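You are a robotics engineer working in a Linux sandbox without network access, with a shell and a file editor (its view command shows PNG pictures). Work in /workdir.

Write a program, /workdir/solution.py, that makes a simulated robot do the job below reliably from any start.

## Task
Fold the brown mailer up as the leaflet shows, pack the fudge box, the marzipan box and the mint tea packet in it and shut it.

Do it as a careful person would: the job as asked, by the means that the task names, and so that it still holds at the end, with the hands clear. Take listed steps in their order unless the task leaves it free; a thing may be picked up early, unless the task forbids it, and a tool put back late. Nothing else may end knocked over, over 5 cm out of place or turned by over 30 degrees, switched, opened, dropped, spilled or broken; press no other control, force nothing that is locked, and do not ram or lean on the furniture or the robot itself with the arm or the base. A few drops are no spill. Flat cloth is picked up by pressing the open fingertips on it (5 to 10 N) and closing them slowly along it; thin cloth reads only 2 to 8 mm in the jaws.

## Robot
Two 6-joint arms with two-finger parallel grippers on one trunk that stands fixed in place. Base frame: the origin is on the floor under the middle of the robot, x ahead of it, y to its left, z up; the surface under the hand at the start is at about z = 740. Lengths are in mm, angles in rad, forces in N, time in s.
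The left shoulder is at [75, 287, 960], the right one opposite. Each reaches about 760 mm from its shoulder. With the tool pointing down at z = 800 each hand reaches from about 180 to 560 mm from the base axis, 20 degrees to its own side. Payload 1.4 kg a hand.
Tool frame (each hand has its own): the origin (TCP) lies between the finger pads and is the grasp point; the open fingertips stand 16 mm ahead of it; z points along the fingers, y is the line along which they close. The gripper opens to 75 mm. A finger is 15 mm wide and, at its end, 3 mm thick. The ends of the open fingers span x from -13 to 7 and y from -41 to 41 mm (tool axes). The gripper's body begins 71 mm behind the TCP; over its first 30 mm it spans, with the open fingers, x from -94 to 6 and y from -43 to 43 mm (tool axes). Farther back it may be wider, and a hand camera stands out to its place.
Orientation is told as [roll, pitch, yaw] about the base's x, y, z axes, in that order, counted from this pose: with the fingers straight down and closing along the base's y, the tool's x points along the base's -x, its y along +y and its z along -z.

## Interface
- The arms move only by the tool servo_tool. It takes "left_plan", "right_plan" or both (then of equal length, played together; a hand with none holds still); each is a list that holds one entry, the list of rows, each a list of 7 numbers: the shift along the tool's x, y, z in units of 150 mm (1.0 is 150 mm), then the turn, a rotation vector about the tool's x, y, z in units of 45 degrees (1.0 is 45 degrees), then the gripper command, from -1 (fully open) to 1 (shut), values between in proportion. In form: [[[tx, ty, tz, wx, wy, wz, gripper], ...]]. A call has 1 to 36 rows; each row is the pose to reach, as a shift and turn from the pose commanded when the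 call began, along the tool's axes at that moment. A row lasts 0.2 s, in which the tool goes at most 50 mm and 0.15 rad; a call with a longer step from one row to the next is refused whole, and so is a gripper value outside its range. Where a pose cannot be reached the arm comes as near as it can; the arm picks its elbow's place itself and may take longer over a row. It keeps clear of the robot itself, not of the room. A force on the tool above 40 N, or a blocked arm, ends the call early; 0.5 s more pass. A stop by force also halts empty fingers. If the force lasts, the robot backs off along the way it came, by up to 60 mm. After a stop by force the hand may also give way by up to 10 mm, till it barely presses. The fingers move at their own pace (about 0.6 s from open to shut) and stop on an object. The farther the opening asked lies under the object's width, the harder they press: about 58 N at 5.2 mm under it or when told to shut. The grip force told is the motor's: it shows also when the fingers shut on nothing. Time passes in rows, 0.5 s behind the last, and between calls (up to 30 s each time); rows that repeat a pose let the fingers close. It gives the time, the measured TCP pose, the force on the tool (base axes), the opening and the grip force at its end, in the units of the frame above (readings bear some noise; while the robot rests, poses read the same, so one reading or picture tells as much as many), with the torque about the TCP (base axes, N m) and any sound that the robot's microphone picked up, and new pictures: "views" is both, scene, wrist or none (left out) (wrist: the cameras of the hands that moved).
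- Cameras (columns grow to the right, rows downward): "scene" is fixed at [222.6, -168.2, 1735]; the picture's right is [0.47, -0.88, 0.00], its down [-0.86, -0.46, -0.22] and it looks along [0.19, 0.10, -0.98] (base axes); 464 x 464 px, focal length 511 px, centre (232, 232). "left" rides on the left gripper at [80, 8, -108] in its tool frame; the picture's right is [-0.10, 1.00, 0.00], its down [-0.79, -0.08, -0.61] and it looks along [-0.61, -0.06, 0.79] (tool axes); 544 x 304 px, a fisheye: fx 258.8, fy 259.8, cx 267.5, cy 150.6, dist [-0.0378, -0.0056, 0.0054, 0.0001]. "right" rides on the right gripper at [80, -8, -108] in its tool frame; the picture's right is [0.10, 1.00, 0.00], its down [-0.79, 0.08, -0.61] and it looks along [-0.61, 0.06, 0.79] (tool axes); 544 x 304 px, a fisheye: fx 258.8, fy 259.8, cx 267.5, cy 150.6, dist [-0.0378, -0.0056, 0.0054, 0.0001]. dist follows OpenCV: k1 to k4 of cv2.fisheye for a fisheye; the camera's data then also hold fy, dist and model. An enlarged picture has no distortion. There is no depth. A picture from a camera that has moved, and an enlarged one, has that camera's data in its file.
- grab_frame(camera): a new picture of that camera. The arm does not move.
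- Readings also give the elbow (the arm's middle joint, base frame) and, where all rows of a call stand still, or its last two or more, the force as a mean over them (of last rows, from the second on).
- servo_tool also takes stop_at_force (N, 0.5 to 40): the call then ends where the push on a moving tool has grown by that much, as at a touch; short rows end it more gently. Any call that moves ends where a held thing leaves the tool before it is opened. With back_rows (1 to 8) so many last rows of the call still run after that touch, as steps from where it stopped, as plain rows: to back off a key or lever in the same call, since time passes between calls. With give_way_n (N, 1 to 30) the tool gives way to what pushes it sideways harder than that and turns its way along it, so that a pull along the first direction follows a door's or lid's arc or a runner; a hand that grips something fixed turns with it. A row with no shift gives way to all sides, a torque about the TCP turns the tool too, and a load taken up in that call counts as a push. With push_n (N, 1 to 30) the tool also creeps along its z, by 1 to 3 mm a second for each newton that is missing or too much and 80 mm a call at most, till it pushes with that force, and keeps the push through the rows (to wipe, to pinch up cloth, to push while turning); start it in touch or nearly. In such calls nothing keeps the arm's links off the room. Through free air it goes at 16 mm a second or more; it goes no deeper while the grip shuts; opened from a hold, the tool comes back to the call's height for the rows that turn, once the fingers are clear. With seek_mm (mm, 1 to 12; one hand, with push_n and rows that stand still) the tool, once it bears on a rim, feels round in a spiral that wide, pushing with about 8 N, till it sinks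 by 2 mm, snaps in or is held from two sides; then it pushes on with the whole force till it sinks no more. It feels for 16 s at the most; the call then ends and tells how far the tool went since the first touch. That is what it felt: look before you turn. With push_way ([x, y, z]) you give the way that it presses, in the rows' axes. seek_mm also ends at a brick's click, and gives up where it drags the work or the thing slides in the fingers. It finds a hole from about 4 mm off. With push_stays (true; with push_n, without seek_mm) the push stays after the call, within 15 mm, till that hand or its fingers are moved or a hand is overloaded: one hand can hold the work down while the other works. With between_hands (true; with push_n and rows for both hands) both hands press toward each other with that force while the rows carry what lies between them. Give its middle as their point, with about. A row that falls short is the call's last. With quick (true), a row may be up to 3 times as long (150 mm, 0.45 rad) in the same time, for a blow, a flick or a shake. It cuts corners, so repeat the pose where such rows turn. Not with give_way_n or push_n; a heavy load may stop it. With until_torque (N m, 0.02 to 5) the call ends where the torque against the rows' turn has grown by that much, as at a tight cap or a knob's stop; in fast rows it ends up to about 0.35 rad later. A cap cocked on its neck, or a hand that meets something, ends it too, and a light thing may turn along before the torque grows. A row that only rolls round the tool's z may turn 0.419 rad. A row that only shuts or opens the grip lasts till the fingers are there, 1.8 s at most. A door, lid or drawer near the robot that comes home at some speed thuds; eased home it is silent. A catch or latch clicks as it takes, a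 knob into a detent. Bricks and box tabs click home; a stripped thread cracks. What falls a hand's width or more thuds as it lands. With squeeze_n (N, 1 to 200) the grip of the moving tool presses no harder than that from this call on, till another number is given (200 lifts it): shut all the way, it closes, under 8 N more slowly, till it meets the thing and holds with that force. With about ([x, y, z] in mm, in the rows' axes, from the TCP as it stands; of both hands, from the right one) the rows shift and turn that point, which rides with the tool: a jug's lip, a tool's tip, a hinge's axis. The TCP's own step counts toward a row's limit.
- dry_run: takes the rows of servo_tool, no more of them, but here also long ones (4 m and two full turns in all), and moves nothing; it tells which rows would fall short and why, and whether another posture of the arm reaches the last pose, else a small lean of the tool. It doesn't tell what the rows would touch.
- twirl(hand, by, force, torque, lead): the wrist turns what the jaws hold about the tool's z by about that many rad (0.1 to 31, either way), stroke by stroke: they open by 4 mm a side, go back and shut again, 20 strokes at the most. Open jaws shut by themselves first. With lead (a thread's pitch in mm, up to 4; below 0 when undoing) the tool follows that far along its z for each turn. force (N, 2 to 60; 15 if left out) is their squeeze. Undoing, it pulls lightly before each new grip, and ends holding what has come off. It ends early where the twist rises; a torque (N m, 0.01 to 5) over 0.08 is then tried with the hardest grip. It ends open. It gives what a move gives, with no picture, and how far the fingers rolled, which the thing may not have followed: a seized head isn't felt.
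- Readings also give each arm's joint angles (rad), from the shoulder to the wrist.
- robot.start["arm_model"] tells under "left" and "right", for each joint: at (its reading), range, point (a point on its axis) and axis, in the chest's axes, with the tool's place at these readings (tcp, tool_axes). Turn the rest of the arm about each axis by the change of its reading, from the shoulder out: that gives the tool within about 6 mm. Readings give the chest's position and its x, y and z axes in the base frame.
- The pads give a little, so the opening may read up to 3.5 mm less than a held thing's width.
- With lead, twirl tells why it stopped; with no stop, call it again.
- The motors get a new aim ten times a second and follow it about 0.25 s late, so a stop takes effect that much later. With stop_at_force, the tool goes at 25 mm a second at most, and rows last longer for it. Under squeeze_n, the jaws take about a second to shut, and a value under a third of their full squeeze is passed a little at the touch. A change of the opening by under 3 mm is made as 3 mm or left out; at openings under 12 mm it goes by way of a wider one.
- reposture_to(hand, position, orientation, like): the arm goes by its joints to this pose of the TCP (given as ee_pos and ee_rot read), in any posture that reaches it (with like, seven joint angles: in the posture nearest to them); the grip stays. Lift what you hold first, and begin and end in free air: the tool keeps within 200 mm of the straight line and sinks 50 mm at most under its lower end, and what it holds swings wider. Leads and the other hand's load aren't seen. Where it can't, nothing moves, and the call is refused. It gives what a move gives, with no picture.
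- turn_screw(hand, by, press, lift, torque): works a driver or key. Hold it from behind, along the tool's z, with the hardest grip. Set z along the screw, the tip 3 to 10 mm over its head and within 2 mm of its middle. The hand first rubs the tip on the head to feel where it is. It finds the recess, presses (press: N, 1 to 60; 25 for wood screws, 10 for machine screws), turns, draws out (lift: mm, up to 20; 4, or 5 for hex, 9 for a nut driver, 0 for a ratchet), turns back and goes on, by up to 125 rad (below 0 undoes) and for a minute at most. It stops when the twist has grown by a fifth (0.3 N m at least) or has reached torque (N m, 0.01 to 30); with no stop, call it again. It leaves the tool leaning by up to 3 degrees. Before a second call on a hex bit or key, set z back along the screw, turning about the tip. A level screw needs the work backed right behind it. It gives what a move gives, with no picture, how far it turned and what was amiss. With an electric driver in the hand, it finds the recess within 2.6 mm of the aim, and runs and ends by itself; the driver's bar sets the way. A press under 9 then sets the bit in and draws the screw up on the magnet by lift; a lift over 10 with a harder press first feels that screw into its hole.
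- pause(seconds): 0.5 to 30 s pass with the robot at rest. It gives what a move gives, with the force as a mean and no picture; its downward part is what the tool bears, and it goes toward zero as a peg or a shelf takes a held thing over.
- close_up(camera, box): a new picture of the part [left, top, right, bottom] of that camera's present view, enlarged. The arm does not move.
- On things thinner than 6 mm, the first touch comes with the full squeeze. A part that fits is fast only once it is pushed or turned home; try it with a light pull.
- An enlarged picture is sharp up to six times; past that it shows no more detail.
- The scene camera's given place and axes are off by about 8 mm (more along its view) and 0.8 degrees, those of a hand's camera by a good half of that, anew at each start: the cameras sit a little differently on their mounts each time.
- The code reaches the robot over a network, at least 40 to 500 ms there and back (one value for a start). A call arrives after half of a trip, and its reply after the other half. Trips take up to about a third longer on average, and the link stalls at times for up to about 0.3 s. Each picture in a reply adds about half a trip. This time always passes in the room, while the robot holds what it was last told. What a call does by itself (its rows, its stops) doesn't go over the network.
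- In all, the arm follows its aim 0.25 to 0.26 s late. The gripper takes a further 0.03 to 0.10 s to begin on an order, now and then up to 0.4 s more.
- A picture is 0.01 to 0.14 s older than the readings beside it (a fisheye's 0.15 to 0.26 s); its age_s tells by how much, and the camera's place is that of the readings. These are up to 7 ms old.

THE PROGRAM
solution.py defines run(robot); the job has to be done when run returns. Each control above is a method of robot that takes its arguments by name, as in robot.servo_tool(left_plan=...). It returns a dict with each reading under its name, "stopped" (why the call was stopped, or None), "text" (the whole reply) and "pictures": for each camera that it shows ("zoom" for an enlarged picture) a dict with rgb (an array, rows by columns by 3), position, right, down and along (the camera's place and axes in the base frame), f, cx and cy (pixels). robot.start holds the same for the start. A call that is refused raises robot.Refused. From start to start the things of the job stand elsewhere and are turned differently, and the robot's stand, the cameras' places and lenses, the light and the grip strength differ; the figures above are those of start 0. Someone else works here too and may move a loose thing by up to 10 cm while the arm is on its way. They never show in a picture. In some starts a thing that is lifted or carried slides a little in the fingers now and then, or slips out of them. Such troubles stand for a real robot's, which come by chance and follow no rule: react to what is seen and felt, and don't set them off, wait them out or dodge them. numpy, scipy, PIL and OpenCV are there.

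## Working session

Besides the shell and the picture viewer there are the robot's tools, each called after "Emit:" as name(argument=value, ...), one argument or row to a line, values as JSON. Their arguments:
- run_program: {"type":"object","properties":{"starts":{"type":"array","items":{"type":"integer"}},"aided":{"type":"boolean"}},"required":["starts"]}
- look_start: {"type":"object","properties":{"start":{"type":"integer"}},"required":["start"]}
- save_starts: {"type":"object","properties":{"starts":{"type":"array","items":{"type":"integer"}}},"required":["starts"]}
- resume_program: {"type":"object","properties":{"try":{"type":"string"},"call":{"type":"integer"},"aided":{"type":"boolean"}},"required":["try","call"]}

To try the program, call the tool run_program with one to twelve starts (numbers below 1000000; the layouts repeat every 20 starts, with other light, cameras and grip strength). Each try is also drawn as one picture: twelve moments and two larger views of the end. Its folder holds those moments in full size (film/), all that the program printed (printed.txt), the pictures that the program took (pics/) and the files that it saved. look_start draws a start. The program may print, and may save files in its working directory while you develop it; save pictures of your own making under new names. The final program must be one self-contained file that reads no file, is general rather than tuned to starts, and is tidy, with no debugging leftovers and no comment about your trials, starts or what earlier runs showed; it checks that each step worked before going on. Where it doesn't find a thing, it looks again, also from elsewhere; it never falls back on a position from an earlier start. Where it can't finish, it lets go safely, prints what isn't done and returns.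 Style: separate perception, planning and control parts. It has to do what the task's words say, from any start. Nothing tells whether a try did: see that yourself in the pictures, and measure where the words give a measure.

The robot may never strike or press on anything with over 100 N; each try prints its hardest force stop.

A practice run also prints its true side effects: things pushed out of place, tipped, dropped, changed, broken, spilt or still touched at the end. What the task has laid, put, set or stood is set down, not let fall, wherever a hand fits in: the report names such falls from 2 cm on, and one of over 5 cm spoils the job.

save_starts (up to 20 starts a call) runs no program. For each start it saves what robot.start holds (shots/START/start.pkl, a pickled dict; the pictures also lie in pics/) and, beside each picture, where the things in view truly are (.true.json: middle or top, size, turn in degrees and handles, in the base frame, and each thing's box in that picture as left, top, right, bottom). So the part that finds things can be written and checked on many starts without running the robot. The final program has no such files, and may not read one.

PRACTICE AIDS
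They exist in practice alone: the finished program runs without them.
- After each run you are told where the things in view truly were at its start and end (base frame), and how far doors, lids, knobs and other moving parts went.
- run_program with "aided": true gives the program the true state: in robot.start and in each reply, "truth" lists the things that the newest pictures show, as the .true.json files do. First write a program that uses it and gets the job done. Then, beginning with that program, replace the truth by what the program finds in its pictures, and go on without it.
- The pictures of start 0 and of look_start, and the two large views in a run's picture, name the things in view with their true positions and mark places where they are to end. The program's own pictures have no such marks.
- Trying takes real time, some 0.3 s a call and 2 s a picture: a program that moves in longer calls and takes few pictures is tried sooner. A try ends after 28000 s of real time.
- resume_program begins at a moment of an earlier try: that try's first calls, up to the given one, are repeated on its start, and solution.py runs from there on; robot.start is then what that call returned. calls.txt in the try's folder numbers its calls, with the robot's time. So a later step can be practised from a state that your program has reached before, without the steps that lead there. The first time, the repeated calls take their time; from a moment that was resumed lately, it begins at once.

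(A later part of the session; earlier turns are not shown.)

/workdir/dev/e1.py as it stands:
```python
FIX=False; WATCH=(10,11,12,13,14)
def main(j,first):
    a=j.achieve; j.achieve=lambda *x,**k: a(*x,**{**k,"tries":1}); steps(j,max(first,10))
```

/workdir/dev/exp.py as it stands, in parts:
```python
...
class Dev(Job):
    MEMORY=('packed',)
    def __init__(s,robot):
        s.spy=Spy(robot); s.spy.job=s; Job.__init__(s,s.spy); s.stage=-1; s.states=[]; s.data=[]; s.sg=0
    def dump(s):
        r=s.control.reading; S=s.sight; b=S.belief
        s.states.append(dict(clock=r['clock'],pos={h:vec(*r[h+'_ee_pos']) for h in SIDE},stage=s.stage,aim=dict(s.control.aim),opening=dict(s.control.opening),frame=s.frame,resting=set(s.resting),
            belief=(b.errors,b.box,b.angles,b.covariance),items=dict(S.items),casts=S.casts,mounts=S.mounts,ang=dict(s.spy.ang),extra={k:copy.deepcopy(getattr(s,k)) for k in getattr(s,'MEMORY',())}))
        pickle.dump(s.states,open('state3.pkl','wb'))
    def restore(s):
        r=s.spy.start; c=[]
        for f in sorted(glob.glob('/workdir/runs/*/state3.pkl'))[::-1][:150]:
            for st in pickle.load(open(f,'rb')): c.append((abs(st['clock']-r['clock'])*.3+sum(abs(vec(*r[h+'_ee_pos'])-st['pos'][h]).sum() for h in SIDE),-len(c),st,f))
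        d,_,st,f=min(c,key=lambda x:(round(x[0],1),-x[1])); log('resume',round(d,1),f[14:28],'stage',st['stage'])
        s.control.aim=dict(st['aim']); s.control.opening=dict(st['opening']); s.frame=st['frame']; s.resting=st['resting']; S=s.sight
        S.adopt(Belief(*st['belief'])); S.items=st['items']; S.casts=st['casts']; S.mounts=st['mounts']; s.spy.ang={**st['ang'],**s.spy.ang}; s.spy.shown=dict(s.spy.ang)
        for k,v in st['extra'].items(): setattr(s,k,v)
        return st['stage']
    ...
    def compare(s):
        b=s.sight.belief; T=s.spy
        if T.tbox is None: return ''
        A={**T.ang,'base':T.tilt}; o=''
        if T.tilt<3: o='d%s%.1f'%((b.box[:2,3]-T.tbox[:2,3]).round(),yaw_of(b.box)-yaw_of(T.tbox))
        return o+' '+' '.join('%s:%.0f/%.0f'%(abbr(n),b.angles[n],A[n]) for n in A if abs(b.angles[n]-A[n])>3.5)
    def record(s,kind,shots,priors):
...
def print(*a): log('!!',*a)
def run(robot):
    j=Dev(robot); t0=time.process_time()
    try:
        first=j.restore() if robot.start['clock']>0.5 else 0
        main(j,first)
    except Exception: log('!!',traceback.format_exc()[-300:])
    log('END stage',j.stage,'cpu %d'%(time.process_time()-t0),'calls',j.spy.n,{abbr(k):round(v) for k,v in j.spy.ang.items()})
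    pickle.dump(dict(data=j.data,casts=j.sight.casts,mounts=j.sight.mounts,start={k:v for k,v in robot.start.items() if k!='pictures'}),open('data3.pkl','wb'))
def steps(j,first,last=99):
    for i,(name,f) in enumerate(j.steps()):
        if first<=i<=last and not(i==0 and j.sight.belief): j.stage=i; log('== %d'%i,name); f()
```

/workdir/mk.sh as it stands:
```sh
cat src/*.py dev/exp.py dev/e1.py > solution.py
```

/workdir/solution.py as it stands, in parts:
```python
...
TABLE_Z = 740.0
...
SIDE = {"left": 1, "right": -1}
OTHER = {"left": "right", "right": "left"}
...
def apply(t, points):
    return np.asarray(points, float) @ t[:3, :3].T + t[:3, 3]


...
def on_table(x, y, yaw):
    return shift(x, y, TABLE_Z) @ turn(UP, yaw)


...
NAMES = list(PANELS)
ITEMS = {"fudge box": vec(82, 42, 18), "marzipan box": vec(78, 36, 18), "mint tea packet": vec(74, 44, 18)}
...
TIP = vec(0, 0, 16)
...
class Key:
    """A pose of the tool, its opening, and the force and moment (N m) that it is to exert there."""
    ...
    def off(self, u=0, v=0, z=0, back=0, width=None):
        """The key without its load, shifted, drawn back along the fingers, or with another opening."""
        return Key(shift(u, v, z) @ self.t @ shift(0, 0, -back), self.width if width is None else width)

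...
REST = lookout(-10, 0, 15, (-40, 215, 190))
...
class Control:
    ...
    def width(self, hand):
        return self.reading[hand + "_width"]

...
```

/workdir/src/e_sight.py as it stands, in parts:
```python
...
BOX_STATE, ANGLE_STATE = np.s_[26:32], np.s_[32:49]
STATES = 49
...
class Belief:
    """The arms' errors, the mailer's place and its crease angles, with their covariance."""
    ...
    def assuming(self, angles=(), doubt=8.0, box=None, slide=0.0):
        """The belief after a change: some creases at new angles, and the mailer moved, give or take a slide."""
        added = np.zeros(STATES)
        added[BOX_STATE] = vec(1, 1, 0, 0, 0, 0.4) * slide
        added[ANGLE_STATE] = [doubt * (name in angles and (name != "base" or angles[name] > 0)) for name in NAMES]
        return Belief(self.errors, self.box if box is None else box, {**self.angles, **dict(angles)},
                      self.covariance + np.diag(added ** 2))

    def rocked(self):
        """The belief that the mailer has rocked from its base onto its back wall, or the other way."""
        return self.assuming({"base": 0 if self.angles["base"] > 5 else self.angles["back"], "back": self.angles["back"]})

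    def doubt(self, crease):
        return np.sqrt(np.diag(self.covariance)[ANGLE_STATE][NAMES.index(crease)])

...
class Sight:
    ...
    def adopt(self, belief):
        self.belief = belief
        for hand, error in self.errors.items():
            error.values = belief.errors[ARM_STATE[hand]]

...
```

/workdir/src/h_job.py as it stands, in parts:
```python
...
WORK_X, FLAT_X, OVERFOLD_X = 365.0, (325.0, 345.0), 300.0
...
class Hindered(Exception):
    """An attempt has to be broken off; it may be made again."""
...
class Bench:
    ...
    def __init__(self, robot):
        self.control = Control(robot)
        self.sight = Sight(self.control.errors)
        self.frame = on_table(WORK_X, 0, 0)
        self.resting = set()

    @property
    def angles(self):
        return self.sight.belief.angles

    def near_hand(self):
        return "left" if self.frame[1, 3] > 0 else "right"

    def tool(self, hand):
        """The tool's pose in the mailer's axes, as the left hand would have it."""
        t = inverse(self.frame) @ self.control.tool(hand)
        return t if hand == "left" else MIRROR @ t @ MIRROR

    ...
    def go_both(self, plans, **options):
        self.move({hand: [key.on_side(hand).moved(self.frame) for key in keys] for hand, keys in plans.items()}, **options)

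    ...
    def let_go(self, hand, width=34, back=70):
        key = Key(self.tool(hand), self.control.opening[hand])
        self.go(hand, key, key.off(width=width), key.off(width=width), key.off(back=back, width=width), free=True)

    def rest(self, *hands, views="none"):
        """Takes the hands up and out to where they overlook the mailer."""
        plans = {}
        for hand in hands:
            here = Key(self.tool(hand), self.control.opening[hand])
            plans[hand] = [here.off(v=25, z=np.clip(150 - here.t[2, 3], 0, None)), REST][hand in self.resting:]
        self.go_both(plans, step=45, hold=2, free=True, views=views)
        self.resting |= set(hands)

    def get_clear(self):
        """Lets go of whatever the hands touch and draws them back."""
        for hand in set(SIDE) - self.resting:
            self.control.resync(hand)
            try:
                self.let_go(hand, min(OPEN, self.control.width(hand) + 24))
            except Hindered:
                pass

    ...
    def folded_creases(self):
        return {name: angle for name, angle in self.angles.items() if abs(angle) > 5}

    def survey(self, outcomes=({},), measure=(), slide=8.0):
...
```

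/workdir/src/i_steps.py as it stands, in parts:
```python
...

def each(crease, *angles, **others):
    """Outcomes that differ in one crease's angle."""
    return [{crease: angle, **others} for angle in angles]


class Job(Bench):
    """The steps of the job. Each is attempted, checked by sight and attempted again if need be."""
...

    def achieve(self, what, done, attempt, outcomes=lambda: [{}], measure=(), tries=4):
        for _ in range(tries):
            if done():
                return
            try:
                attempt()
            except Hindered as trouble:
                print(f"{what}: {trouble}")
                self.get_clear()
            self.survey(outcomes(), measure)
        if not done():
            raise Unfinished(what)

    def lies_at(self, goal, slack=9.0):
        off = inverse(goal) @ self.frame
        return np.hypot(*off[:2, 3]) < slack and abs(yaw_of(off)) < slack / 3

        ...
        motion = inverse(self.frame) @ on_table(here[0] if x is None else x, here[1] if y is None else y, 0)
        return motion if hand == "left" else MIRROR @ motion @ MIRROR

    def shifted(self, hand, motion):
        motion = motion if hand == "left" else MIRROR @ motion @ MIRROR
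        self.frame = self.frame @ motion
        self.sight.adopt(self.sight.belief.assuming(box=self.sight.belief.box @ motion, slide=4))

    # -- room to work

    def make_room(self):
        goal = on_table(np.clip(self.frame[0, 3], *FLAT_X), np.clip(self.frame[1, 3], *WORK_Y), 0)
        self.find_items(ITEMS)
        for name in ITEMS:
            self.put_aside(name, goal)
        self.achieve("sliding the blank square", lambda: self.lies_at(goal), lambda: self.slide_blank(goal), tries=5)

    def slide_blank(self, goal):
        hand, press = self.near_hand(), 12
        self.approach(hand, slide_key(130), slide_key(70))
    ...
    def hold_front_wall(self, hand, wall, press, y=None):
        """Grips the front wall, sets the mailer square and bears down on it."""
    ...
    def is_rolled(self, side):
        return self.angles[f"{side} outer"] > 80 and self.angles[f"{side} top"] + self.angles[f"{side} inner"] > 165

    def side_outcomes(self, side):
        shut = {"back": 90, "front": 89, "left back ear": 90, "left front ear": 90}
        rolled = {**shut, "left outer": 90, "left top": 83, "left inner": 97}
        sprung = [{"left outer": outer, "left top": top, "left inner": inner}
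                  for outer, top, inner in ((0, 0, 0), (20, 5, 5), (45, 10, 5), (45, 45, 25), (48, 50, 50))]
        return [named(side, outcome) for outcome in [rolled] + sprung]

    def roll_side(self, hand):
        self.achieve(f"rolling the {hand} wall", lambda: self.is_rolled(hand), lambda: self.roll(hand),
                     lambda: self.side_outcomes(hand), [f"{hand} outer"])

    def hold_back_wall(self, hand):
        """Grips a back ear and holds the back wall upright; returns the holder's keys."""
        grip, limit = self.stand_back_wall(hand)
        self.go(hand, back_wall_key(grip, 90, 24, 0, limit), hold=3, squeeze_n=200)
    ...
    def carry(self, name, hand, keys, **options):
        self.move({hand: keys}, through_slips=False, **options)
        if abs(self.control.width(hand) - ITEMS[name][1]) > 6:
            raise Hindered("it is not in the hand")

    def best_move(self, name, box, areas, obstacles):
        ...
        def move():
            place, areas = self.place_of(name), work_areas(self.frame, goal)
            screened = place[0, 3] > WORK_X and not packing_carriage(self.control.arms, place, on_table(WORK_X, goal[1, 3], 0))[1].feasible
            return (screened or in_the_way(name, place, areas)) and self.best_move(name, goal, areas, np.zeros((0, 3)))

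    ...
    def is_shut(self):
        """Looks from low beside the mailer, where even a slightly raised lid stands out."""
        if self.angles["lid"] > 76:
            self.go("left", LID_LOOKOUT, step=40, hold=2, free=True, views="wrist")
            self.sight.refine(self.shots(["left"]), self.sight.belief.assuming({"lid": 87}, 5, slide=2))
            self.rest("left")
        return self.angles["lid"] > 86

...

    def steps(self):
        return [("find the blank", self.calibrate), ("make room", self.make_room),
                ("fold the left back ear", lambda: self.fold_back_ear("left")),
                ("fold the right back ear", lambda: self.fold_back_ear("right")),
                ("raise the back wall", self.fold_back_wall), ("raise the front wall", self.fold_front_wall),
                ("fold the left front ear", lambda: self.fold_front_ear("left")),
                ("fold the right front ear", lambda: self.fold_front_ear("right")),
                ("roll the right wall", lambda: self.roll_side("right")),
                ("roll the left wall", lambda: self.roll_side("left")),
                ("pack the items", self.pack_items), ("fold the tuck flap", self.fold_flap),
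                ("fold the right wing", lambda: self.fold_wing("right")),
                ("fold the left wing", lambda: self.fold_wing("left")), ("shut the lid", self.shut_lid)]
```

View /workdir/tmp/a.png

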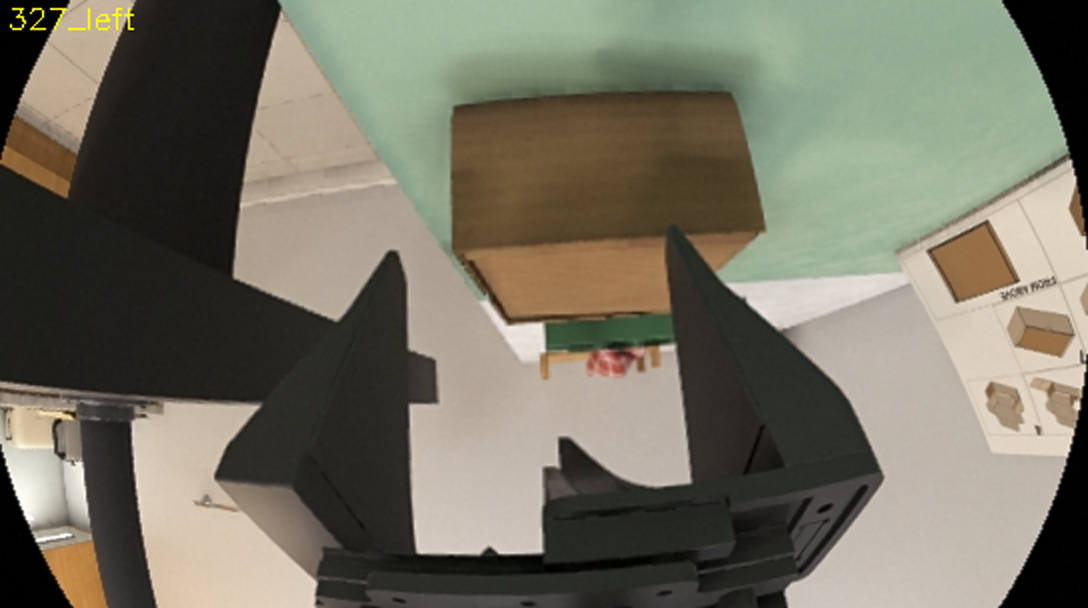

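```bash
cd /workdir && python3 - <<'E'
p='src/e_sight.py'; s=open(p).read()
s=s.replace('''    def rocked(self):''','''    def knowing(self, angles):
        """The belief with some creases at angles that are beyond doubt."""
        free = np.ones(STATES)
        free[ANGLE_STATE] = [name not in angles for name in NAMES]
        covariance = self.covariance * np.outer(free, free) + np.diag(1 - free) * 0.2
        return Belief(self.errors, self.box, {**self.angles, **angles}, covariance)

    def rocked(self):''')
open(p,'w').write(s)

p='src/h_job.py'; s=open(p).read()
s=s.replace('''        self.frame = on_table(WORK_X, 0, 0)
        self.resting = set()
''','''        self.frame = self.home = on_table(WORK_X, 0, 0)
        self.resting, self.locked = set(), set()
''')
s=s.replace('''if abs(angle) > 5}
''','''if abs(angle) > 5 and name not in self.locked}

    def lock(self, angles):
        self.locked |= set(angles)
        self.sight.adopt(self.sight.belief.knowing(angles))
''')
a=s.index("    def rest("); b=s.index("    def get_clear(")
s=s[:a]+'''    def rest(self, *hands, views="none"):
        """Takes the hands up and out to where they overlook the mailer; one after the other if need be."""
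        def go_out(movers):
            plans = {}
            for hand in movers:
                here = Key(self.tool(hand), self.control.opening[hand])
                plans[hand] = [here.off(v=25, z=np.clip(150 - here.t[2, 3], 0, None)), REST][hand in self.resting:]
            self.go_both(plans, step=45, hold=2, free=True, views=views)
            self.resting |= set(movers)

        try:
            go_out(hands)
        except Hindered:
            for hand in sorted(hands, key=lambda hand: -self.tool(hand)[2, 3]):
                go_out([hand])

'''+s[b:]
open(p,'w').write(s)

p='src/i_steps.py'; s=open(p).read()
s=s.replace('''                attempt()
            except Hindered as trouble:''','''                (self.square_up if self.has_strayed() else attempt)()
            except Hindered as trouble:''')
s=s.replace('''measure=(), tries=4):''','''measure=(), tries=5):''').replace("tries=6","tries=7").replace(", tries=5)\n",")\n")
s=s.replace('''        self.frame = self.frame @ motion
''','''        self.frame = self.home = self.frame @ motion
''')
s=s.replace('''    # -- room to work

    def make_room(self):
''','''    def has_strayed(self):
        return not self.lies_at(self.home, 30) and self.angles["lid"] < 20

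    def square_up(self):
        if self.angles["front"] < 60:
            return self.slide_blank(self.home)
        hand = self.near_hand()
        self.hold_front_wall(hand, self.angles["front"], 3, self.home[1, 3])
        self.let_go(hand)

    # -- room to work

    def make_room(self):
        self.home = self.frame
''')
s=s.replace('''                     lambda: self.side_outcomes(hand), [f"{hand} outer"])
''','''                     lambda: self.side_outcomes(hand), [f"{hand} outer"])
        self.lock({f"{hand} {part}": angle for part, angle in ROLLED.items()})
        if self.is_rolled(OTHER[hand]):
            self.lock({"base": 0, "front": 89.5, "back": 90})
''')
s=s.replace('''        shut = {"back": 90, "front": 89, "left back ear": 90, "left front ear": 90}
        rolled = {**shut, "left outer": 90, "left top": 83, "left inner": 97}
''','''        rolled = {"back": 90, "front": 89, **{f"left {part}": angle for part, angle in ROLLED.items()}}
''')
s=s.replace('''def each(crease''','''ROLLED = {"back ear": 90, "front ear": 90, "outer": 90, "top": 84, "inner": 96}


def each(crease''')
s=s.replace('''assuming({"lid": 87}, 5, slide=2))
            self.rest("left")
        return self.angles["lid"] > 86''','''knowing({"flap": 89}).assuming({"lid": 91}, 4, slide=2))
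            self.rest("left")
        return self.angles["lid"] > 84''')
s=s.replace('''        self.move({hand: keys}, through_slips=False, **options)
        if abs(self.control.width(hand) - ITEMS[name][1]) > 6:
            raise Hindered("it is not in the hand")
''','''        """Leads a held item through keys; if it is held up on the way, it is set down where it is."""
        arrived = self.control.move({hand: keys}, through_slips=False, **options)
        if abs(self.control.width(hand) - ITEMS[name][1]) > 6:
            raise Hindered("it is not in the hand")
        if not arrived:
            here = Key(self.control.tool(hand), 0)
            self.control.move({hand: [here.off(z=TABLE_Z + 6 - apply(here.t, TIP)[2])]}, step=8, stop_at_force=14)
            raise Hindered("it was held up on its way")
''')
s+='''

def run(robot):
    job = Job(robot)
    steps = job.steps()
    for index, (_, step) in enumerate(steps):
        try:
            step()
        except (Unfinished, Hindered, robot.Refused) as trouble:
            print(f"Giving up ({trouble}). Not done: " + ", ".join(what for what, _ in steps[index:]))
            job.withdraw(robot.Refused)
            return
    print("The mailer is folded, packed and shut.")
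'''
s=s.replace('''    def steps(self):''','''    def withdraw(self, refusal):
        try:
            self.get_clear()
            self.rest(*SIDE)
        except (Hindered, refusal) as trouble:
            print(f"The hands could not be drawn back: {trouble}")

    def steps(self):''')
open(p,'w').write(s)
p='dev/exp.py'; s=open(p).read()
s=s.replace("MEMORY=('packed',)","MEMORY=('packed','home','locked')")
s=s.replace("        for k,v in st['extra'].items()","        s.home=s.frame\n        for k,v in st['extra'].items()")
s=s.replace("for n in A if abs(b.angles[n]-A[n])>3.5)","for n in A if abs(b.angles[n]-A[n])>3.5 and n not in s.locked)")
open(p,'w').write(s)
E
echo 'FIX=False; WATCH=tuple(range(1,15))
def main(j,first): steps(j,first)' > dev/e1.py; sh mk.sh; grep -n "tries" src/i_steps.py; echo 'cat src/*.py > solution.py' > final.sh
```

```text
20:    def achieve(self, what, done, attempt, outcomes=lambda: [{}], measure=(), tries=5):
21:        for _ in range(tries):
85:                     lambda: each(ear, 0, 12, 25, 45, 65, 85), [ear], tries=7)
164:                     ["front", "base"], tries=7)
370:            self.achieve(f"packing the {name}", lambda: self.is_packed(name), lambda: self.pack(name), tries=7)
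```

Emit:
run_program(
  starts=[1,3,7],
  aided=true,
)

```text
start 1: the program ran to its end; ended at 142 s after 52 calls; force stops 0; side effects: none; picture: runs/097_start1/film.png
truly, at the start (base frame, mm): brown mailer middle [379.0, 29.0, 741.0], turned -77.0 degrees; fudge box middle [516.0, 246.0, 749.0], turned -25.0 degrees; brown mailer inside top [382.0, 30.0, 743.0], turned -77.0 degrees; marzipan box middle [363.0, -273.0, 749.0], turned 38.0 degrees; mint tea packet middle [530.0, -155.0, 749.0], turned 134.0 degrees; brown mailer left front ear middle [266.0, 122.0, 741.0], turned to -0.0 degrees (shut 90.0, open 0.0); brown mailer left outer wall middle [351.0, 151.0, 741.0], turned to -0.0 degrees (shut 90.0, open 0.0); brown mailer left wall top middle [343.0, 185.0, 741.0], turned to 0.0 degrees (shut 90.0, open 0.0); brown mailer left inner wall middle [336.0, 218.0, 741.0], turned to 0.0 degrees (shut 90.0, open 0.0); brown mailer front wall middle [291.0, 9.0, 741.0], turned to 0.0 degrees (shut 90.0, open 0.0); brown mailer left back ear middle [440.0, 162.0, 741.0], turned to 0.0 degrees (shut 90.0, open 0.0); brown mailer right front ear middle [317.0, -104.0, 741.0], turned to -0.0 degrees (shut 90.0, open 0.0); brown mailer back wall middle [467.0, 49.0, 741.0], turned to -0.0 degrees (shut 90.0, open 0.0); brown mailer right inner wall middle [421.0, -161.0, 741.0], turned to 0.0 degrees (shut 90.0, open 0.0); brown mailer right wall top middle [414.0, -127.0, 741.0], turned to 0.0 degrees (shut 90.0, open 0.0); brown mailer right outer wall middle [406.0, -93.0, 741.0], turned to -0.0 degrees (shut 90.0, open 0.0)
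truly, at the end (base frame, mm): brown mailer middle [348.0, 28.0, 742.0], turned -85.0 degrees; fudge box middle [530.0, 239.0, 749.0], turned -1.0 degrees; brown mailer inside top [352.0, 29.0, 743.0], turned -85.0 degrees; marzipan box middle [363.0, -273.0, 749.0], turned 38.0 degrees; mint tea packet middle [534.0, -184.0, 749.0], turned 177.0 degrees; brown mailer left inner wall middle [331.0, 222.0, 742.0], turned to -0.0 degrees (shut 90.0, open 0.0); brown mailer left wall top middle [334.0, 188.0, 742.0], turned to -0.0 degrees (shut 90.0, open 0.0); brown mailer right inner wall middle [365.0, -165.0, 742.0], turned to 0.0 degrees (shut 90.0, open 0.0); brown mailer right wall top middle [362.0, -131.0, 742.0], turned to 0.0 degrees (shut 90.0, open 0.0); brown mailer left outer wall middle [338.0, 153.0, 742.0], turned to 0.0 degrees (shut 90.0, open 0.0); brown mailer right front ear middle [270.0, -95.0, 742.0], turned to 0.0 degrees (shut 90.0, open 0.0); brown mailer right outer wall middle [359.0, -96.0, 742.0], turned to 0.0 degrees (shut 90.0, open 0.0); brown mailer left front ear middle [249.0, 136.0, 742.0], turned to 0.0 degrees (shut 90.0, open 0.0); brown mailer left back ear middle [427.0, 152.0, 742.0], turned to 0.0 degrees (shut 90.0, open 0.0); long slat middle [411.0, -353.0, 770.0], turned -180.0 degrees; brown mailer right back ear middle [447.0, -79.0, 742.0], turned to 0.0 degrees (shut 90.0, open 0.0)
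truly, parts that move: brown mailer left front ear turns from 90 (shut) to 0 (open) degrees: -0 at the start, -0 to -0 on the way, 0 at the end; brown mailer left outer wall turns from 90 (shut) to 0 (open) degrees: -0 at the start, -0 to -0 on the way, 0 at the end; brown mailer left wall top turns from 90 (shut) to 0 (open) degrees: 0 at the start, 0 to 0 on the way, -0 at the end; brown mailer left inner wall turns from 90 (shut) to 0 (open) degrees: 0 at the start, 0 to 0 on the way, -0 at the end; brown mailer front wall turns from 90 (shut) to 0 (open) degrees: 0 at the start, 0 to 0.1 on the way, 0.1 at the end; brown mailer left back ear turns from 90 (shut) to 0 (open) degrees: 0 at the start, 0 to 0 on the way, 0 at the end; brown mailer right front ear turns from 90 (shut) to 0 (open) degrees: -0 at the start, -0 to -0 on the way, 0 at the end; brown mailer back wall turns from 90 (shut) to 0 (open) degrees: -0 at the start, -0 to -0 on the way, -0 at the end

start 3: the program ran to its end; ended at 282 s after 107 calls; force stops 2, the hardest at 50 N; side effects: none; picture: runs/097_start3/film.png
truly, at the start (base frame, mm): brown mailer middle [354.0, 169.0, 741.0], turned -89.0 degrees; fudge box middle [527.0, 356.0, 749.0], turned -118.0 degrees; brown mailer inside top [358.0, 169.0, 743.0], turned -89.0 degrees; marzipan box middle [283.0, -158.0, 749.0], turned 78.0 degrees; mint tea packet middle [540.0, -65.0, 749.0], turned 156.0 degrees; brown mailer left front ear middle [262.0, 283.0, 741.0], turned to -0.0 degrees (shut 90.0, open 0.0); brown mailer left outer wall middle [351.0, 294.0, 741.0], turned to -0.0 degrees (shut 90.0, open 0.0); brown mailer left wall top middle [350.0, 329.0, 741.0], turned to 0.0 degrees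 (shut 90.0, open 0.0); brown mailer right inner wall middle [359.0, -25.0, 741.0], turned to 0.0 degrees (shut 90.0, open 0.0); brown mailer right front ear middle [268.0, 50.0, 741.0], turned to -0.0 degrees (shut 90.0, open 0.0); brown mailer front wall middle [264.0, 167.0, 741.0], turned to 0.0 degrees (shut 90.0, open 0.0); brown mailer right wall top middle [358.0, 9.0, 741.0], turned to 0.0 degrees (shut 90.0, open 0.0); brown mailer left inner wall middle [349.0, 363.0, 741.0], turned to 0.0 degrees (shut 90.0, open 0.0); brown mailer right outer wall middle [357.0, 44.0, 741.0], turned to -0.0 degrees (shut 90.0, open 0.0); brown mailer left back ear middle [440.0, 287.0, 741.0], turned to 0.0 degrees (shut 90.0, open 0.0); brown mailer back wall middle [445.0, 171.0, 741.0], turned to -0.0 degrees (shut 90.0, open 0.0)
truly, at the end (base frame, mm): brown mailer middle [327.0, 121.0, 766.0], turned -92.0 degrees; fudge box middle [528.0, 354.0, 749.0], turned -179.0 degrees; brown mailer inside top [331.0, 121.0, 766.0], turned -92.0 degrees; marzipan box middle [283.0, -158.0, 749.0], turned 78.0 degrees; mint tea packet middle [532.0, -91.0, 749.0], turned -180.0 degrees; brown mailer right inner wall middle [322.0, -73.0, 766.0], turned to -0.0 degrees (shut 90.0, open 0.0); brown mailer left front ear middle [249.0, 240.0, 804.0], turned to 0.0 degrees (shut 90.0, open 0.0); brown mailer left inner wall middle [332.0, 315.0, 767.0], turned to 0.2 degrees (shut 90.0, open 0.0); brown mailer right front ear middle [243.0, 7.0, 804.0], turned to 0.3 degrees (shut 90.0, open 0.0); brown mailer right wall top middle [322.0, -39.0, 766.0], turned to -0.0 degrees (shut 90.0, open 0.0); brown mailer left wall top middle [331.0, 281.0, 766.0], turned to 0.1 degrees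 (shut 90.0, open 0.0); brown mailer left outer wall middle [330.0, 246.0, 766.0], turned to 0.0 degrees (shut 90.0, open 0.0); brown mailer right outer wall middle [323.0, -4.0, 766.0], turned to 0.0 degrees (shut 90.0, open 0.0); brown mailer right back ear middle [408.0, 29.0, 768.0], turned to 88.9 degrees (shut 90.0, open 0.0); brown mailer left back ear middle [413.0, 209.0, 768.0], turned to 90.0 degrees (shut 90.0, open 0.0); long slat middle [411.0, -253.0, 770.0], turned -180.0 degrees
truly, parts that move: brown mailer left front ear turns from 90 (shut) to 0 (open) degrees: -0 at the start, -0 to -0 on the way, 0 at the end; brown mailer left outer wall turns from 90 (shut) to 0 (open) degrees: -0 at the start, -0 to 3.4 on the way, 0 at the end; brown mailer left wall top turns from 90 (shut) to 0 (open) degrees: 0 at the start, 0 to 0.2 on the way, 0.1 at the end; brown mailer right inner wall turns from 90 (shut) to 0 (open) degrees: 0 at the start, 0 to 0 on the way, -0 at the end; brown mailer right front ear turns from 90 (shut) to 0 (open) degrees: -0 at the start, -0 to 0.3 on the way, 0.3 at the end; brown mailer front wall turns from 90 (shut) to 0 (open) degrees: 0 at the start, 0 to 1.1 on the way, 0.6 at the end; brown mailer right wall top turns from 90 (shut) to 0 (open) degrees: 0 at the start, 0 to 0 on the way, -0 at the end; brown mailer left inner wall turns from 90 (shut) to 0 (open) degrees: 0 at the start, 0 to 0.2 on the way, 0.2 at the end

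start 7: the program ran to its end; ended at 260 s after 99 calls; force stops 3, the hardest at 50 N; side effects: none; picture: runs/097_start7/film.png
truly, at the start (base frame, mm): brown mailer middle [377.0, -80.0, 741.0], turned -100.0 degrees; fudge box middle [580.0, 123.0, 749.0], turned 114.0 degrees; brown mailer inside top [381.0, -81.0, 743.0], turned -100.0 degrees; marzipan box middle [288.0, -367.0, 749.0], turned 175.0 degrees; mint tea packet middle [508.0, -307.0, 749.0], turned 89.0 degrees; brown mailer left front ear middle [309.0, 50.0, 741.0], turned to -0.0 degrees (shut 90.0, open 0.0); brown mailer right inner wall middle [343.0, -271.0, 741.0], turned to 0.0 degrees (shut 90.0, open 0.0); brown mailer right wall top middle [349.0, -238.0, 741.0], turned to 0.0 degrees (shut 90.0, open 0.0); brown mailer right outer wall middle [355.0, -203.0, 741.0], turned to -0.0 degrees (shut 90.0, open 0.0); brown mailer right front ear middle [269.0, -179.0, 741.0], turned to -0.0 degrees (shut 90.0, open 0.0); brown mailer front wall middle [288.0, -65.0, 741.0], turned to 0.0 degrees (shut 90.0, open 0.0); brown mailer left outer wall middle [399.0, 43.0, 741.0], turned to -0.0 degrees (shut 90.0, open 0.0); brown mailer left wall top middle [405.0, 77.0, 741.0], turned to 0.0 degrees (shut 90.0, open 0.0); brown mailer right back ear middle [445.0, -210.0, 741.0], turned to 0.0 degrees (shut 90.0, open 0.0); brown mailer left inner wall middle [411.0, 111.0, 741.0], turned to 0.0 degrees (shut 90.0, open 0.0); long slat middle [411.0, -453.0, 770.0], turned -180.0 degrees
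truly, at the end (base frame, mm): brown mailer middle [355.0, -88.0, 766.0], turned -87.0 degrees; fudge box middle [580.0, 123.0, 749.0], turned 114.0 degrees; brown mailer inside top [359.0, -87.0, 766.0], turned -87.0 degrees; marzipan box middle [288.0, -367.0, 749.0], turned 175.0 degrees; mint tea packet middle [508.0, -307.0, 749.0], turned 89.0 degrees; brown mailer right front ear middle [279.0, -207.0, 803.0], turned to 0.0 degrees (shut 90.0, open 0.0); brown mailer left inner wall middle [346.0, 106.0, 766.0], turned to -0.0 degrees (shut 90.0, open 0.0); brown mailer right inner wall middle [364.0, -282.0, 766.0], turned to 0.1 degrees (shut 90.0, open 0.0); brown mailer right wall top middle [362.0, -247.0, 766.0], turned to 0.1 degrees (shut 90.0, open 0.0); brown mailer left wall top middle [348.0, 72.0, 766.0], turned to -0.0 degrees (shut 90.0, open 0.0); brown mailer left front ear middle [268.0, 25.0, 803.0], turned to 0.2 degrees (shut 90.0, open 0.0); brown mailer right outer wall middle [361.0, -212.0, 766.0], turned to 0.1 degrees (shut 90.0, open 0.0); brown mailer left outer wall middle [349.0, 37.0, 766.0], turned to 0.0 degrees (shut 90.0, open 0.0); brown mailer left back ear middle [435.0, 6.0, 768.0], turned to 90.5 degrees (shut 90.0, open 0.0); long slat middle [411.0, -453.0, 770.0], turned -180.0 degrees; brown mailer right back ear middle [443.0, -174.0, 768.0], turned to 89.9 degrees (shut 90.0, open 0.0)
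truly, parts that move: brown mailer left front ear turns from 90 (shut) to 0 (open) degrees: -0 at the start, -0 to 0.2 on the way, 0.2 at the end; brown mailer right inner wall turns from 90 (shut) to 0 (open) degrees: 0 at the start, 0 to 0.1 on the way, 0.1 at the end; brown mailer right wall top turns from 90 (shut) to 0 (open) degrees: 0 at the start, -0.1 to 0.1 on the way, 0.1 at the end; brown mailer right outer wall turns from 90 (shut) to 0 (open) degrees: -0 at the start, -0 to 0.9 on the way, 0.1 at the end; brown mailer right front ear turns from 90 (shut) to 0 (open) degrees: -0 at the start, -0 to -0 on the way, 0 at the end; brown mailer front wall turns from 90 (shut) to 0 (open) degrees: 0 at the start, 0 to 0.9 on the way, 0.7 at the end; brown mailer left outer wall turns from 90 (shut) to 0 (open) degrees: -0 at the start, -0 to 0.1 on the way, 0 at the end; brown mailer left wall top turns from 90 (shut) to 0 (open) degrees: 0 at the start, 0 to 0 on the way, -0 at the end
```

```bash
cd /workdir; for r in $(ls runs | tail -3 | cut -c1-3); do ./lg $r 130 s; done
```

```text
--- 097_start1
== 0 find the blank
CAL [6, 6] 0.98 d[-2 6]0.1 ['fudge box', 'marzipan box', 'mint tea packet'] [0 -0.2 -0.3 -0.3 1.7 -0.5 0.2 0.1 0.3 1.2 -0.1 6.1 -0
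== 1 make room
fetch fudg [-1 7] 2 at [515 253] yaw -23 merit 1.16 pitch 18 to [530 245]
S@14 n2 sh0.98 d[-1 5]0.1
fetch mint [0 9] 1 at [530 -146] yaw -45 merit 1.15 pitch 18 to [530 -175]
S@22 n2 sh0.97 d[-2 6]0.1
S@28 n2 sh0.98 d[-2 6]0.8
S@34 n2 sh0.98 d[-3 6]0.6
S@40 n2 sh0.98 d[-3 6]0.4
S@46 n2 sh0.98 d[-3 6]0.4
S@52 n2 sh0.98 d[-2 6]0.3
!! blank square", lambda: self.lies_at(goal), lambda: self.slide_blank(goal))
 ~~~~~~~~~~~~^^^^^^^^^^^^^^^^^^^^^^^^^^^^^^^^^^^^^^^^^^^^^^^^^^^^^^^^^^^^^^^^^^^^^^^^^^^^^^^^^^^^^^^^
 File "solution.py", line 1473, in achieve
 raise Unfinished(what)
<run_path>.Unfinished: sliding the blank square
END stage 1 cpu 7 calls 52 {'Lfe': 0, 'Lout': 0, 'Ltop': 0, 'Lin': 0, 'front': 0, 'Lbe': 0, 'Rfe': 0, 'back': 0, 'Rin': 0, 'Rtop':
--- 097_start3
== 0 find the blank
CAL [5, 6] 0.97 d[-1 0]0.3 ['fudge box', 'marzipan box', 'mint tea packet'] [0.2 -0.1 -0.3 -0.8 0.9 2.5 0 0.1 1 1.1 0.3 -1.9 1.7 -
== 1 make room
fetch fudg [-5 1] 0 at [522 357] yaw 62 merit 1.15 pitch 18 to [530 355]
S@14 n2 sh0.98 d[-1 0]0.3
fetch mint [-2 1] 0 at [538 -64] yaw -24 merit 1.16 pitch 18 to [530 -90]
S@22 n2 sh0.98 d[-1 0]0.3
S@28 n2 sh0.98 d[-1 0]-0.1
== 2 fold the left back ear
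S@39 n2 sh0.98 Lbe=19~2.0 d[-1 0]-0.1
S@49 n2 sh0.98 Lbe=89~2.7 d[-2 0]-0.1
== 3 fold the right back ear
S@60 n2 sh0.97 Rbe=16~2.1 d[-3 0]0.2
S@70 n2 sh0.98 Rbe=89~2.6 d[-2 0]0.3
== 4 raise the back wall
S@81 n2 sh0.97 back=15~0.5 d[-2 0]-0.0
S@87 n2 sh0.96 back=15~0.5 d[-1 0]-0.2
!! raising the back wall: stopped in row 12 (left hand): the force on the tool passed its limit at 47 N (the readings are from aft
S@94 n2 sh0.98 back=21~0.6
S@100 n2 sh0.95 back=20~0.9 d[-1 -1]-0.6
!! raising the back wall: stopped in row 12 (left hand): the force on the tool passed its limit at 50 N (the readings are from aft
S@107 n2 sh0.97 back=25~0.6
!! lf.angles["back"] > 33, self.raise_back_wall, outcomes, ["back"])
 ~~~~~~~~~~~~^^^^^^^^^^^^^^^^^^^^^^^^^^^^^^^^^^^^^^^^^^^^^^^^^^^^^^^^^^^^^^^^^^^^^^^^^^^^^^^^^^^^^^^^^^^^^^^^^^^^^
 File "solution.py", line 1473, in achieve
 raise Unfinished(what)
<run_path>.Unfinished: raising the back wall
END stage 4 cpu 18 calls 107 {'Lfe': 0, 'Lout': 0, 'Ltop': 0, 'Rin': 0, 'Rfe': 0, 'front': 1, 'Rtop': 0, 'Lin': 0, 'Rout': 0, 'Lbe
--- 097_start7
== 0 find the blank
CAL [6, 6] 0.98 d[0 5]0.2 ['fudge box', 'marzipan box'] [-0.4 -0.6 0.1 -3.7 -0.6 1.3 0.1 -0.1 1 1.5 -1 -1.4 1.5 -0.6 -0.8 0.9 0.7
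== 1 make room
!! sliding the blank square: stopped in row 8 (right hand): the force on the tool passed its limit at 40 N (the readings are from
S@14 n2 sh0.98 d[-1 6]0.7
== 2 fold the left back ear
S@20 n2 sh0.98 Lbe=2~2.5 d[-1 6]0.2
S@31 n2 sh0.97 Lbe=17~2.3 d[-1 6]0.0
S@41 n2 sh0.97 Lbe=90~2.5 d[-1 5]-0.1
== 3 fold the right back ear
S@52 n2 sh0.97 Rbe=21~2.2 d[0 7]0.3
S@62 n2 sh0.98 Rbe=88~2.7 d[0 6]0.2
== 4 raise the back wall
S@73 n2 sh0.97 back=9~0.9 d[-1 6]-0.2
S@79 n2 sh0.96 back=8~0.6 d[0 8]0.7
!! raising the back wall: stopped in row 16 (right hand): the force on the tool passed its limit at 43 N (the readings are from af
S@86 n2 sh0.93 back=20~0.9 d[-1 6]-0.0
S@92 n2 sh0.93 back=19~0.7 d[0 8]0.4
!! raising the back wall: stopped in row 13 (right hand): the force on the tool passed its limit at 50 N (the readings are from af
S@99 n2 sh0.97 back=24~0.6
!! lf.angles["back"] > 33, self.raise_back_wall, outcomes, ["back"])
 ~~~~~~~~~~~~^^^^^^^^^^^^^^^^^^^^^^^^^^^^^^^^^^^^^^^^^^^^^^^^^^^^^^^^^^^^^^^^^^^^^^^^^^^^^^^^^^^^^^^^^^^^^^^^^^^^^
 File "solution.py", line 1473, in achieve
 raise Unfinished(what)
<run_path>.Unfinished: raising the back wall
END stage 4 cpu 16 calls 99 {'Lfe': 0, 'Rin': 0, 'Rtop': 0, 'Rout': 0, 'Rfe': 0, 'front': 1, 'Lout': 0, 'Ltop': 0, 'Rbe': 90, 'Lin
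--- 097_start1
== 0 find the blank
CAL [6, 6] 0.98 d[-2 6]0.1 ['fudge box', 'marzipan box', 'mint tea packet'] [0 -0.2 -0.3 -0.3 1.7 -0.5 0.2 0.1 0.3 1.2 -0.1 6.1 -0
== 1 make room
fetch fudg [-1 7] 2 at [515 253] yaw -23 merit 1.16 pitch 18 to [530 245]
S@14 n2 sh0.98 d[-1 5]0.1
fetch mint [0 9] 1 at [530 -146] yaw -45 merit 1.15 pitch 18 to [530 -175]
S@22 n2 sh0.97 d[-2 6]0.1
S@28 n2 sh0.98 d[-2 6]0.8
S@34 n2 sh0.98 d[-3 6]0.6
S@40 n2 sh0.98 d[-3 6]0.4
S@46 n2 sh0.98 d[-3 6]0.4
S@52 n2 sh0.98 d[-2 6]0.3
!! blank square", lambda: self.lies_at(goal), lambda: self.slide_blank(goal))
 ~~~~~~~~~~~~^^^^^^^^^^^^^^^^^^^^^^^^^^^^^^^^^^^^^^^^^^^^^^^^^^^^^^^^^^^^^^^^^^^^^^^^^^^^^^^^^^^^^^^^
 File "solution.py", line 1473, in achieve
 raise Unfinished(what)
<run_path>.Unfinished: sliding the blank square
END stage 1 cpu 7 calls 52 {'Lfe': 0, 'Lout': 0, 'Ltop': 0, 'Lin': 0, 'front': 0, 'Lbe': 0, 'Rfe': 0, 'back': 0, 'Rin': 0, 'Rtop':
--- 097_start3
== 0 find the blank
CAL [5, 6] 0.97 d[-1 0]0.3 ['fudge box', 'marzipan box', 'mint tea packet'] [0.2 -0.1 -0.3 -0.8 0.9 2.5 0 0.1 1 1.1 0.3 -1.9 1.7 -
== 1 make room
fetch fudg [-5 1] 0 at [522 357] yaw 62 merit 1.15 pitch 18 to [530 355]
S@14 n2 sh0.98 d[-1 0]0.3
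fetch mint [-2 1] 0 at [538 -64] yaw -24 merit 1.16 pitch 18 to [530 -90]
S@22 n2 sh0.98 d[-1 0]0.3
S@28 n2 sh0.98 d[-1 0]-0.1
== 2 fold the left back ear
S@39 n2 sh0.98 Lbe=19~2.0 d[-1 0]-0.1
S@49 n2 sh0.98 Lbe=89~2.7 d[-2 0]-0.1
== 3 fold the right back ear
S@60 n2 sh0.97 Rbe=16~2.1 d[-3 0]0.2
S@70 n2 sh0.98 Rbe=89~2.6 d[-2 0]0.3
== 4 raise the back wall
S@81 n2 sh0.97 back=15~0.5 d[-2 0]-0.0
S@87 n2 sh0.96 back=15~0.5 d[-1 0]-0.2
!! raising the back wall: stopped in row 12 (left hand): the force on the tool passed its limit at 47 N (the readings are from aft
S@94 n2 sh0.98 back=21~0.6
S@100 n2 sh0.95 back=20~0.9 d[-1 -1]-0.6
!! raising the back wall: stopped in row 12 (left hand): the force on the tool passed its limit at 50 N (the readings are from aft
S@107 n2 sh0.97 back=25~0.6
!! lf.angles["back"] > 33, self.raise_back_wall, outcomes, ["back"])
 ~~~~~~~~~~~~^^^^^^^^^^^^^^^^^^^^^^^^^^^^^^^^^^^^^^^^^^^^^^^^^^^^^^^^^^^^^^^^^^^^^^^^^^^^^^^^^^^^^^^^^^^^^^^^^^^^^
 File "solution.py", line 1473, in achieve
 raise Unfinished(what)
<run_path>.Unfinished: raising the back wall
END stage 4 cpu 18 calls 107 {'Lfe': 0, 'Lout': 0, 'Ltop': 0, 'Rin': 0, 'Rfe': 0, 'front': 1, 'Rtop': 0, 'Lin': 0, 'Rout': 0, 'Lbe
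--- 097_start7
== 0 find the blank
CAL [6, 6] 0.98 d[0 5]0.2 ['fudge box', 'marzipan box'] [-0.4 -0.6 0.1 -3.7 -0.6 1.3 0.1 -0.1 1 1.5 -1 -1.4 1.5 -0.6 -0.8 0.9 0.7
== 1 make room
!! sliding the blank square: stopped in row 8 (right hand): the force on the tool passed its limit at 40 N (the readings are from
S@14 n2 sh0.98 d[-1 6]0.7
== 2 fold the left back ear
S@20 n2 sh0.98 Lbe=2~2.5 d[-1 6]0.2
S@31 n2 sh0.97 Lbe=17~2.3 d[-1 6]0.0
S@41 n2 sh0.97 Lbe=90~2.5 d[-1 5]-0.1
== 3 fold the right back ear
S@52 n2 sh0.97 Rbe=21~2.2 d[0 7]0.3
S@62 n2 sh0.98 Rbe=88~2.7 d[0 6]0.2
== 4 raise the back wall
S@73 n2 sh0.97 back=9~0.9 d[-1 6]-0.2
S@79 n2 sh0.96 back=8~0.6 d[0 8]0.7
!! raising the back wall: stopped in row 16 (right hand): the force on the tool passed its limit at 43 N (the readings are from af
S@86 n2 sh0.93 back=20~0.9 d[-1 6]-0.0
S@92 n2 sh0.93 back=19~0.7 d[0 8]0.4
!! raising the back wall: stopped in row 13 (right hand): the force on the tool passed its limit at 50 N (the readings are from af
S@99 n2 sh0.97 back=24~0.6
!! lf.angles["back"] > 33, self.raise_back_wall, outcomes, ["back"])
 ~~~~~~~~~~~~^^^^^^^^^^^^^^^^^^^^^^^^^^^^^^^^^^^^^^^^^^^^^^^^^^^^^^^^^^^^^^^^^^^^^^^^^^^^^^^^^^^^^^^^^^^^^^^^^^^^^
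 File "solution.py", line 1473, in achieve
 raise Unfinished(what)
<run_path>.Unfinished: raising the back wall
END stage 4 cpu 16 calls 99 {'Lfe': 0, 'Rin': 0, 'Rtop': 0, 'Rout': 0, 'Rfe': 0, 'front': 1, 'Lout': 0, 'Ltop': 0, 'Rbe': 90, 'Lin
--- 097_start1
== 0 find the blank
CAL [6, 6] 0.98 d[-2 6]0.1 ['fudge box', 'marzipan box', 'mint tea packet'] [0 -0.2 -0.3 -0.3 1.7 -0.5 0.2 0.1 0.3 1.2 -0.1 6.1 -0
== 1 make room
fetch fudg [-1 7] 2 at [515 253] yaw -23 merit 1.16 pitch 18 to [530 245]
S@14 n2 sh0.98 d[-1 5]0.1
fetch mint [0 9] 1 at [530 -146] yaw -45 merit 1.15 pitch 18 to [530 -175]
S@22 n2 sh0.97 d[-2 6]0.1
S@28 n2 sh0.98 d[-2 6]0.8
S@34 n2 sh0.98 d[-3 6]0.6
S@40 n2 sh0.98 d[-3 6]0.4
S@46 n2 sh0.98 d[-3 6]0.4
S@52 n2 sh0.98 d[-2 6]0.3
!! blank square", lambda: self.lies_at(goal), lambda: self.slide_blank(goal))
 ~~~~~~~~~~~~^^^^^^^^^^^^^^^^^^^^^^^^^^^^^^^^^^^^^^^^^^^^^^^^^^^^^^^^^^^^^^^^^^^^^^^^^^^^^^^^^^^^^^^^
 File "solution.py", line 1473, in achieve
 raise Unfinished(what)
<run_path>.Unfinished: sliding the blank square
END stage 1 cpu 7 calls 52 {'Lfe': 0, 'Lout': 0, 'Ltop': 0, 'Lin': 0, 'front': 0, 'Lbe': 0, 'Rfe': 0, 'back': 0, 'Rin': 0, 'Rtop':
--- 097_start3
== 0 find the blank
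CAL [5, 6] 0.97 d[-1 0]0.3 ['fudge box', 'marzipan box', 'mint tea packet'] [0.2 -0.1 -0.3 -0.8 0.9 2.5 0 0.1 1 1.1 0.3 -1.9 1.7 -
== 1 make room
fetch fudg [-5 1] 0 at [522 357] yaw 62 merit 1.15 pitch 18 to [530 355]
S@14 n2 sh0.98 d[-1 0]0.3
fetch mint [-2 1] 0 at [538 -64] yaw -24 merit 1.16 pitch 18 to [530 -90]
S@22 n2 sh0.98 d[-1 0]0.3
S@28 n2 sh0.98 d[-1 0]-0.1
== 2 fold the left back ear
S@39 n2 sh0.98 Lbe=19~2.0 d[-1 0]-0.1
S@49 n2 sh0.98 Lbe=89~2.7 d[-2 0]-0.1
== 3 fold the right back ear
S@60 n2 sh0.97 Rbe=16~2.1 d[-3 0]0.2
S@70 n2 sh0.98 Rbe=89~2.6 d[-2 0]0.3
== 4 raise the back wall
S@81 n2 sh0.97 back=15~0.5 d[-2 0]-0.0
S@87 n2 sh0.96 back=15~0.5 d[-1 0]-0.2
!! raising the back wall: stopped in row 12 (left hand): the force on the tool passed its limit at 47 N (the readings are from aft
S@94 n2 sh0.98 back=21~0.6
S@100 n2 sh0.95 back=20~0.9 d[-1 -1]-0.6
!! raising the back wall: stopped in row 12 (left hand): the force on the tool passed its limit at 50 N (the readings are from aft
S@107 n2 sh0.97 back=25~0.6
!! lf.angles["back"] > 33, self.raise_back_wall, outcomes, ["back"])
 ~~~~~~~~~~~~^^^^^^^^^^^^^^^^^^^^^^^^^^^^^^^^^^^^^^^^^^^^^^^^^^^^^^^^^^^^^^^^^^^^^^^^^^^^^^^^^^^^^^^^^^^^^^^^^^^^^
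 File "solution.py", line 1473, in achieve
 raise Unfinished(what)
<run_path>.Unfinished: raising the back wall
END stage 4 cpu 18 calls 107 {'Lfe': 0, 'Lout': 0, 'Ltop': 0, 'Rin': 0, 'Rfe': 0, 'front': 1, 'Rtop': 0, 'Lin': 0, 'Rout': 0, 'Lbe
--- 097_start7
== 0 find the blank
CAL [6, 6] 0.98 d[0 5]0.2 ['fudge box', 'marzipan box'] [-0.4 -0.6 0.1 -3.7 -0.6 1.3 0.1 -0.1 1 1.5 -1 -1.4 1.5 -0.6 -0.8 0.9 0.7
== 1 make room
!! sliding the blank square: stopped in row 8 (right hand): the force on the tool passed its limit at 40 N (the readings are from
S@14 n2 sh0.98 d[-1 6]0.7
== 2 fold the left back ear
S@20 n2 sh0.98 Lbe=2~2.5 d[-1 6]0.2
S@31 n2 sh0.97 Lbe=17~2.3 d[-1 6]0.0
S@41 n2 sh0.97 Lbe=90~2.5 d[-1 5]-0.1
== 3 fold the right back ear
S@52 n2 sh0.97 Rbe=21~2.2 d[0 7]0.3
S@62 n2 sh0.98 Rbe=88~2.7 d[0 6]0.2
== 4 raise the back wall
S@73 n2 sh0.97 back=9~0.9 d[-1 6]-0.2
S@79 n2 sh0.96 back=8~0.6 d[0 8]0.7
!! raising the back wall: stopped in row 16 (right hand): the force on the tool passed its limit at 43 N (the readings are from af
S@86 n2 sh0.93 back=20~0.9 d[-1 6]-0.0
S@92 n2 sh0.93 back=19~0.7 d[0 8]0.4
!! raising the back wall: stopped in row 13 (right hand): the force on the tool passed its limit at 50 N (the readings are from af
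S@99 n2 sh0.97 back=24~0.6
!! lf.angles["back"] > 33, self.raise_back_wall, outcomes, ["back"])
 ~~~~~~~~~~~~^^^^^^^^^^^^^^^^^^^^^^^^^^^^^^^^^^^^^^^^^^^^^^^^^^^^^^^^^^^^^^^^^^^^^^^^^^^^^^^^^^^^^^^^^^^^^^^^^^^^^
 File "solution.py", line 1473, in achieve
 raise Unfinished(what)
<run_path>.Unfinished: raising the back wall
END stage 4 cpu 16 calls 99 {'Lfe': 0, 'Rin': 0, 'Rtop': 0, 'Rout': 0, 'Rfe': 0, 'front': 1, 'Lout': 0, 'Ltop': 0, 'Rbe': 90, 'Lin
```

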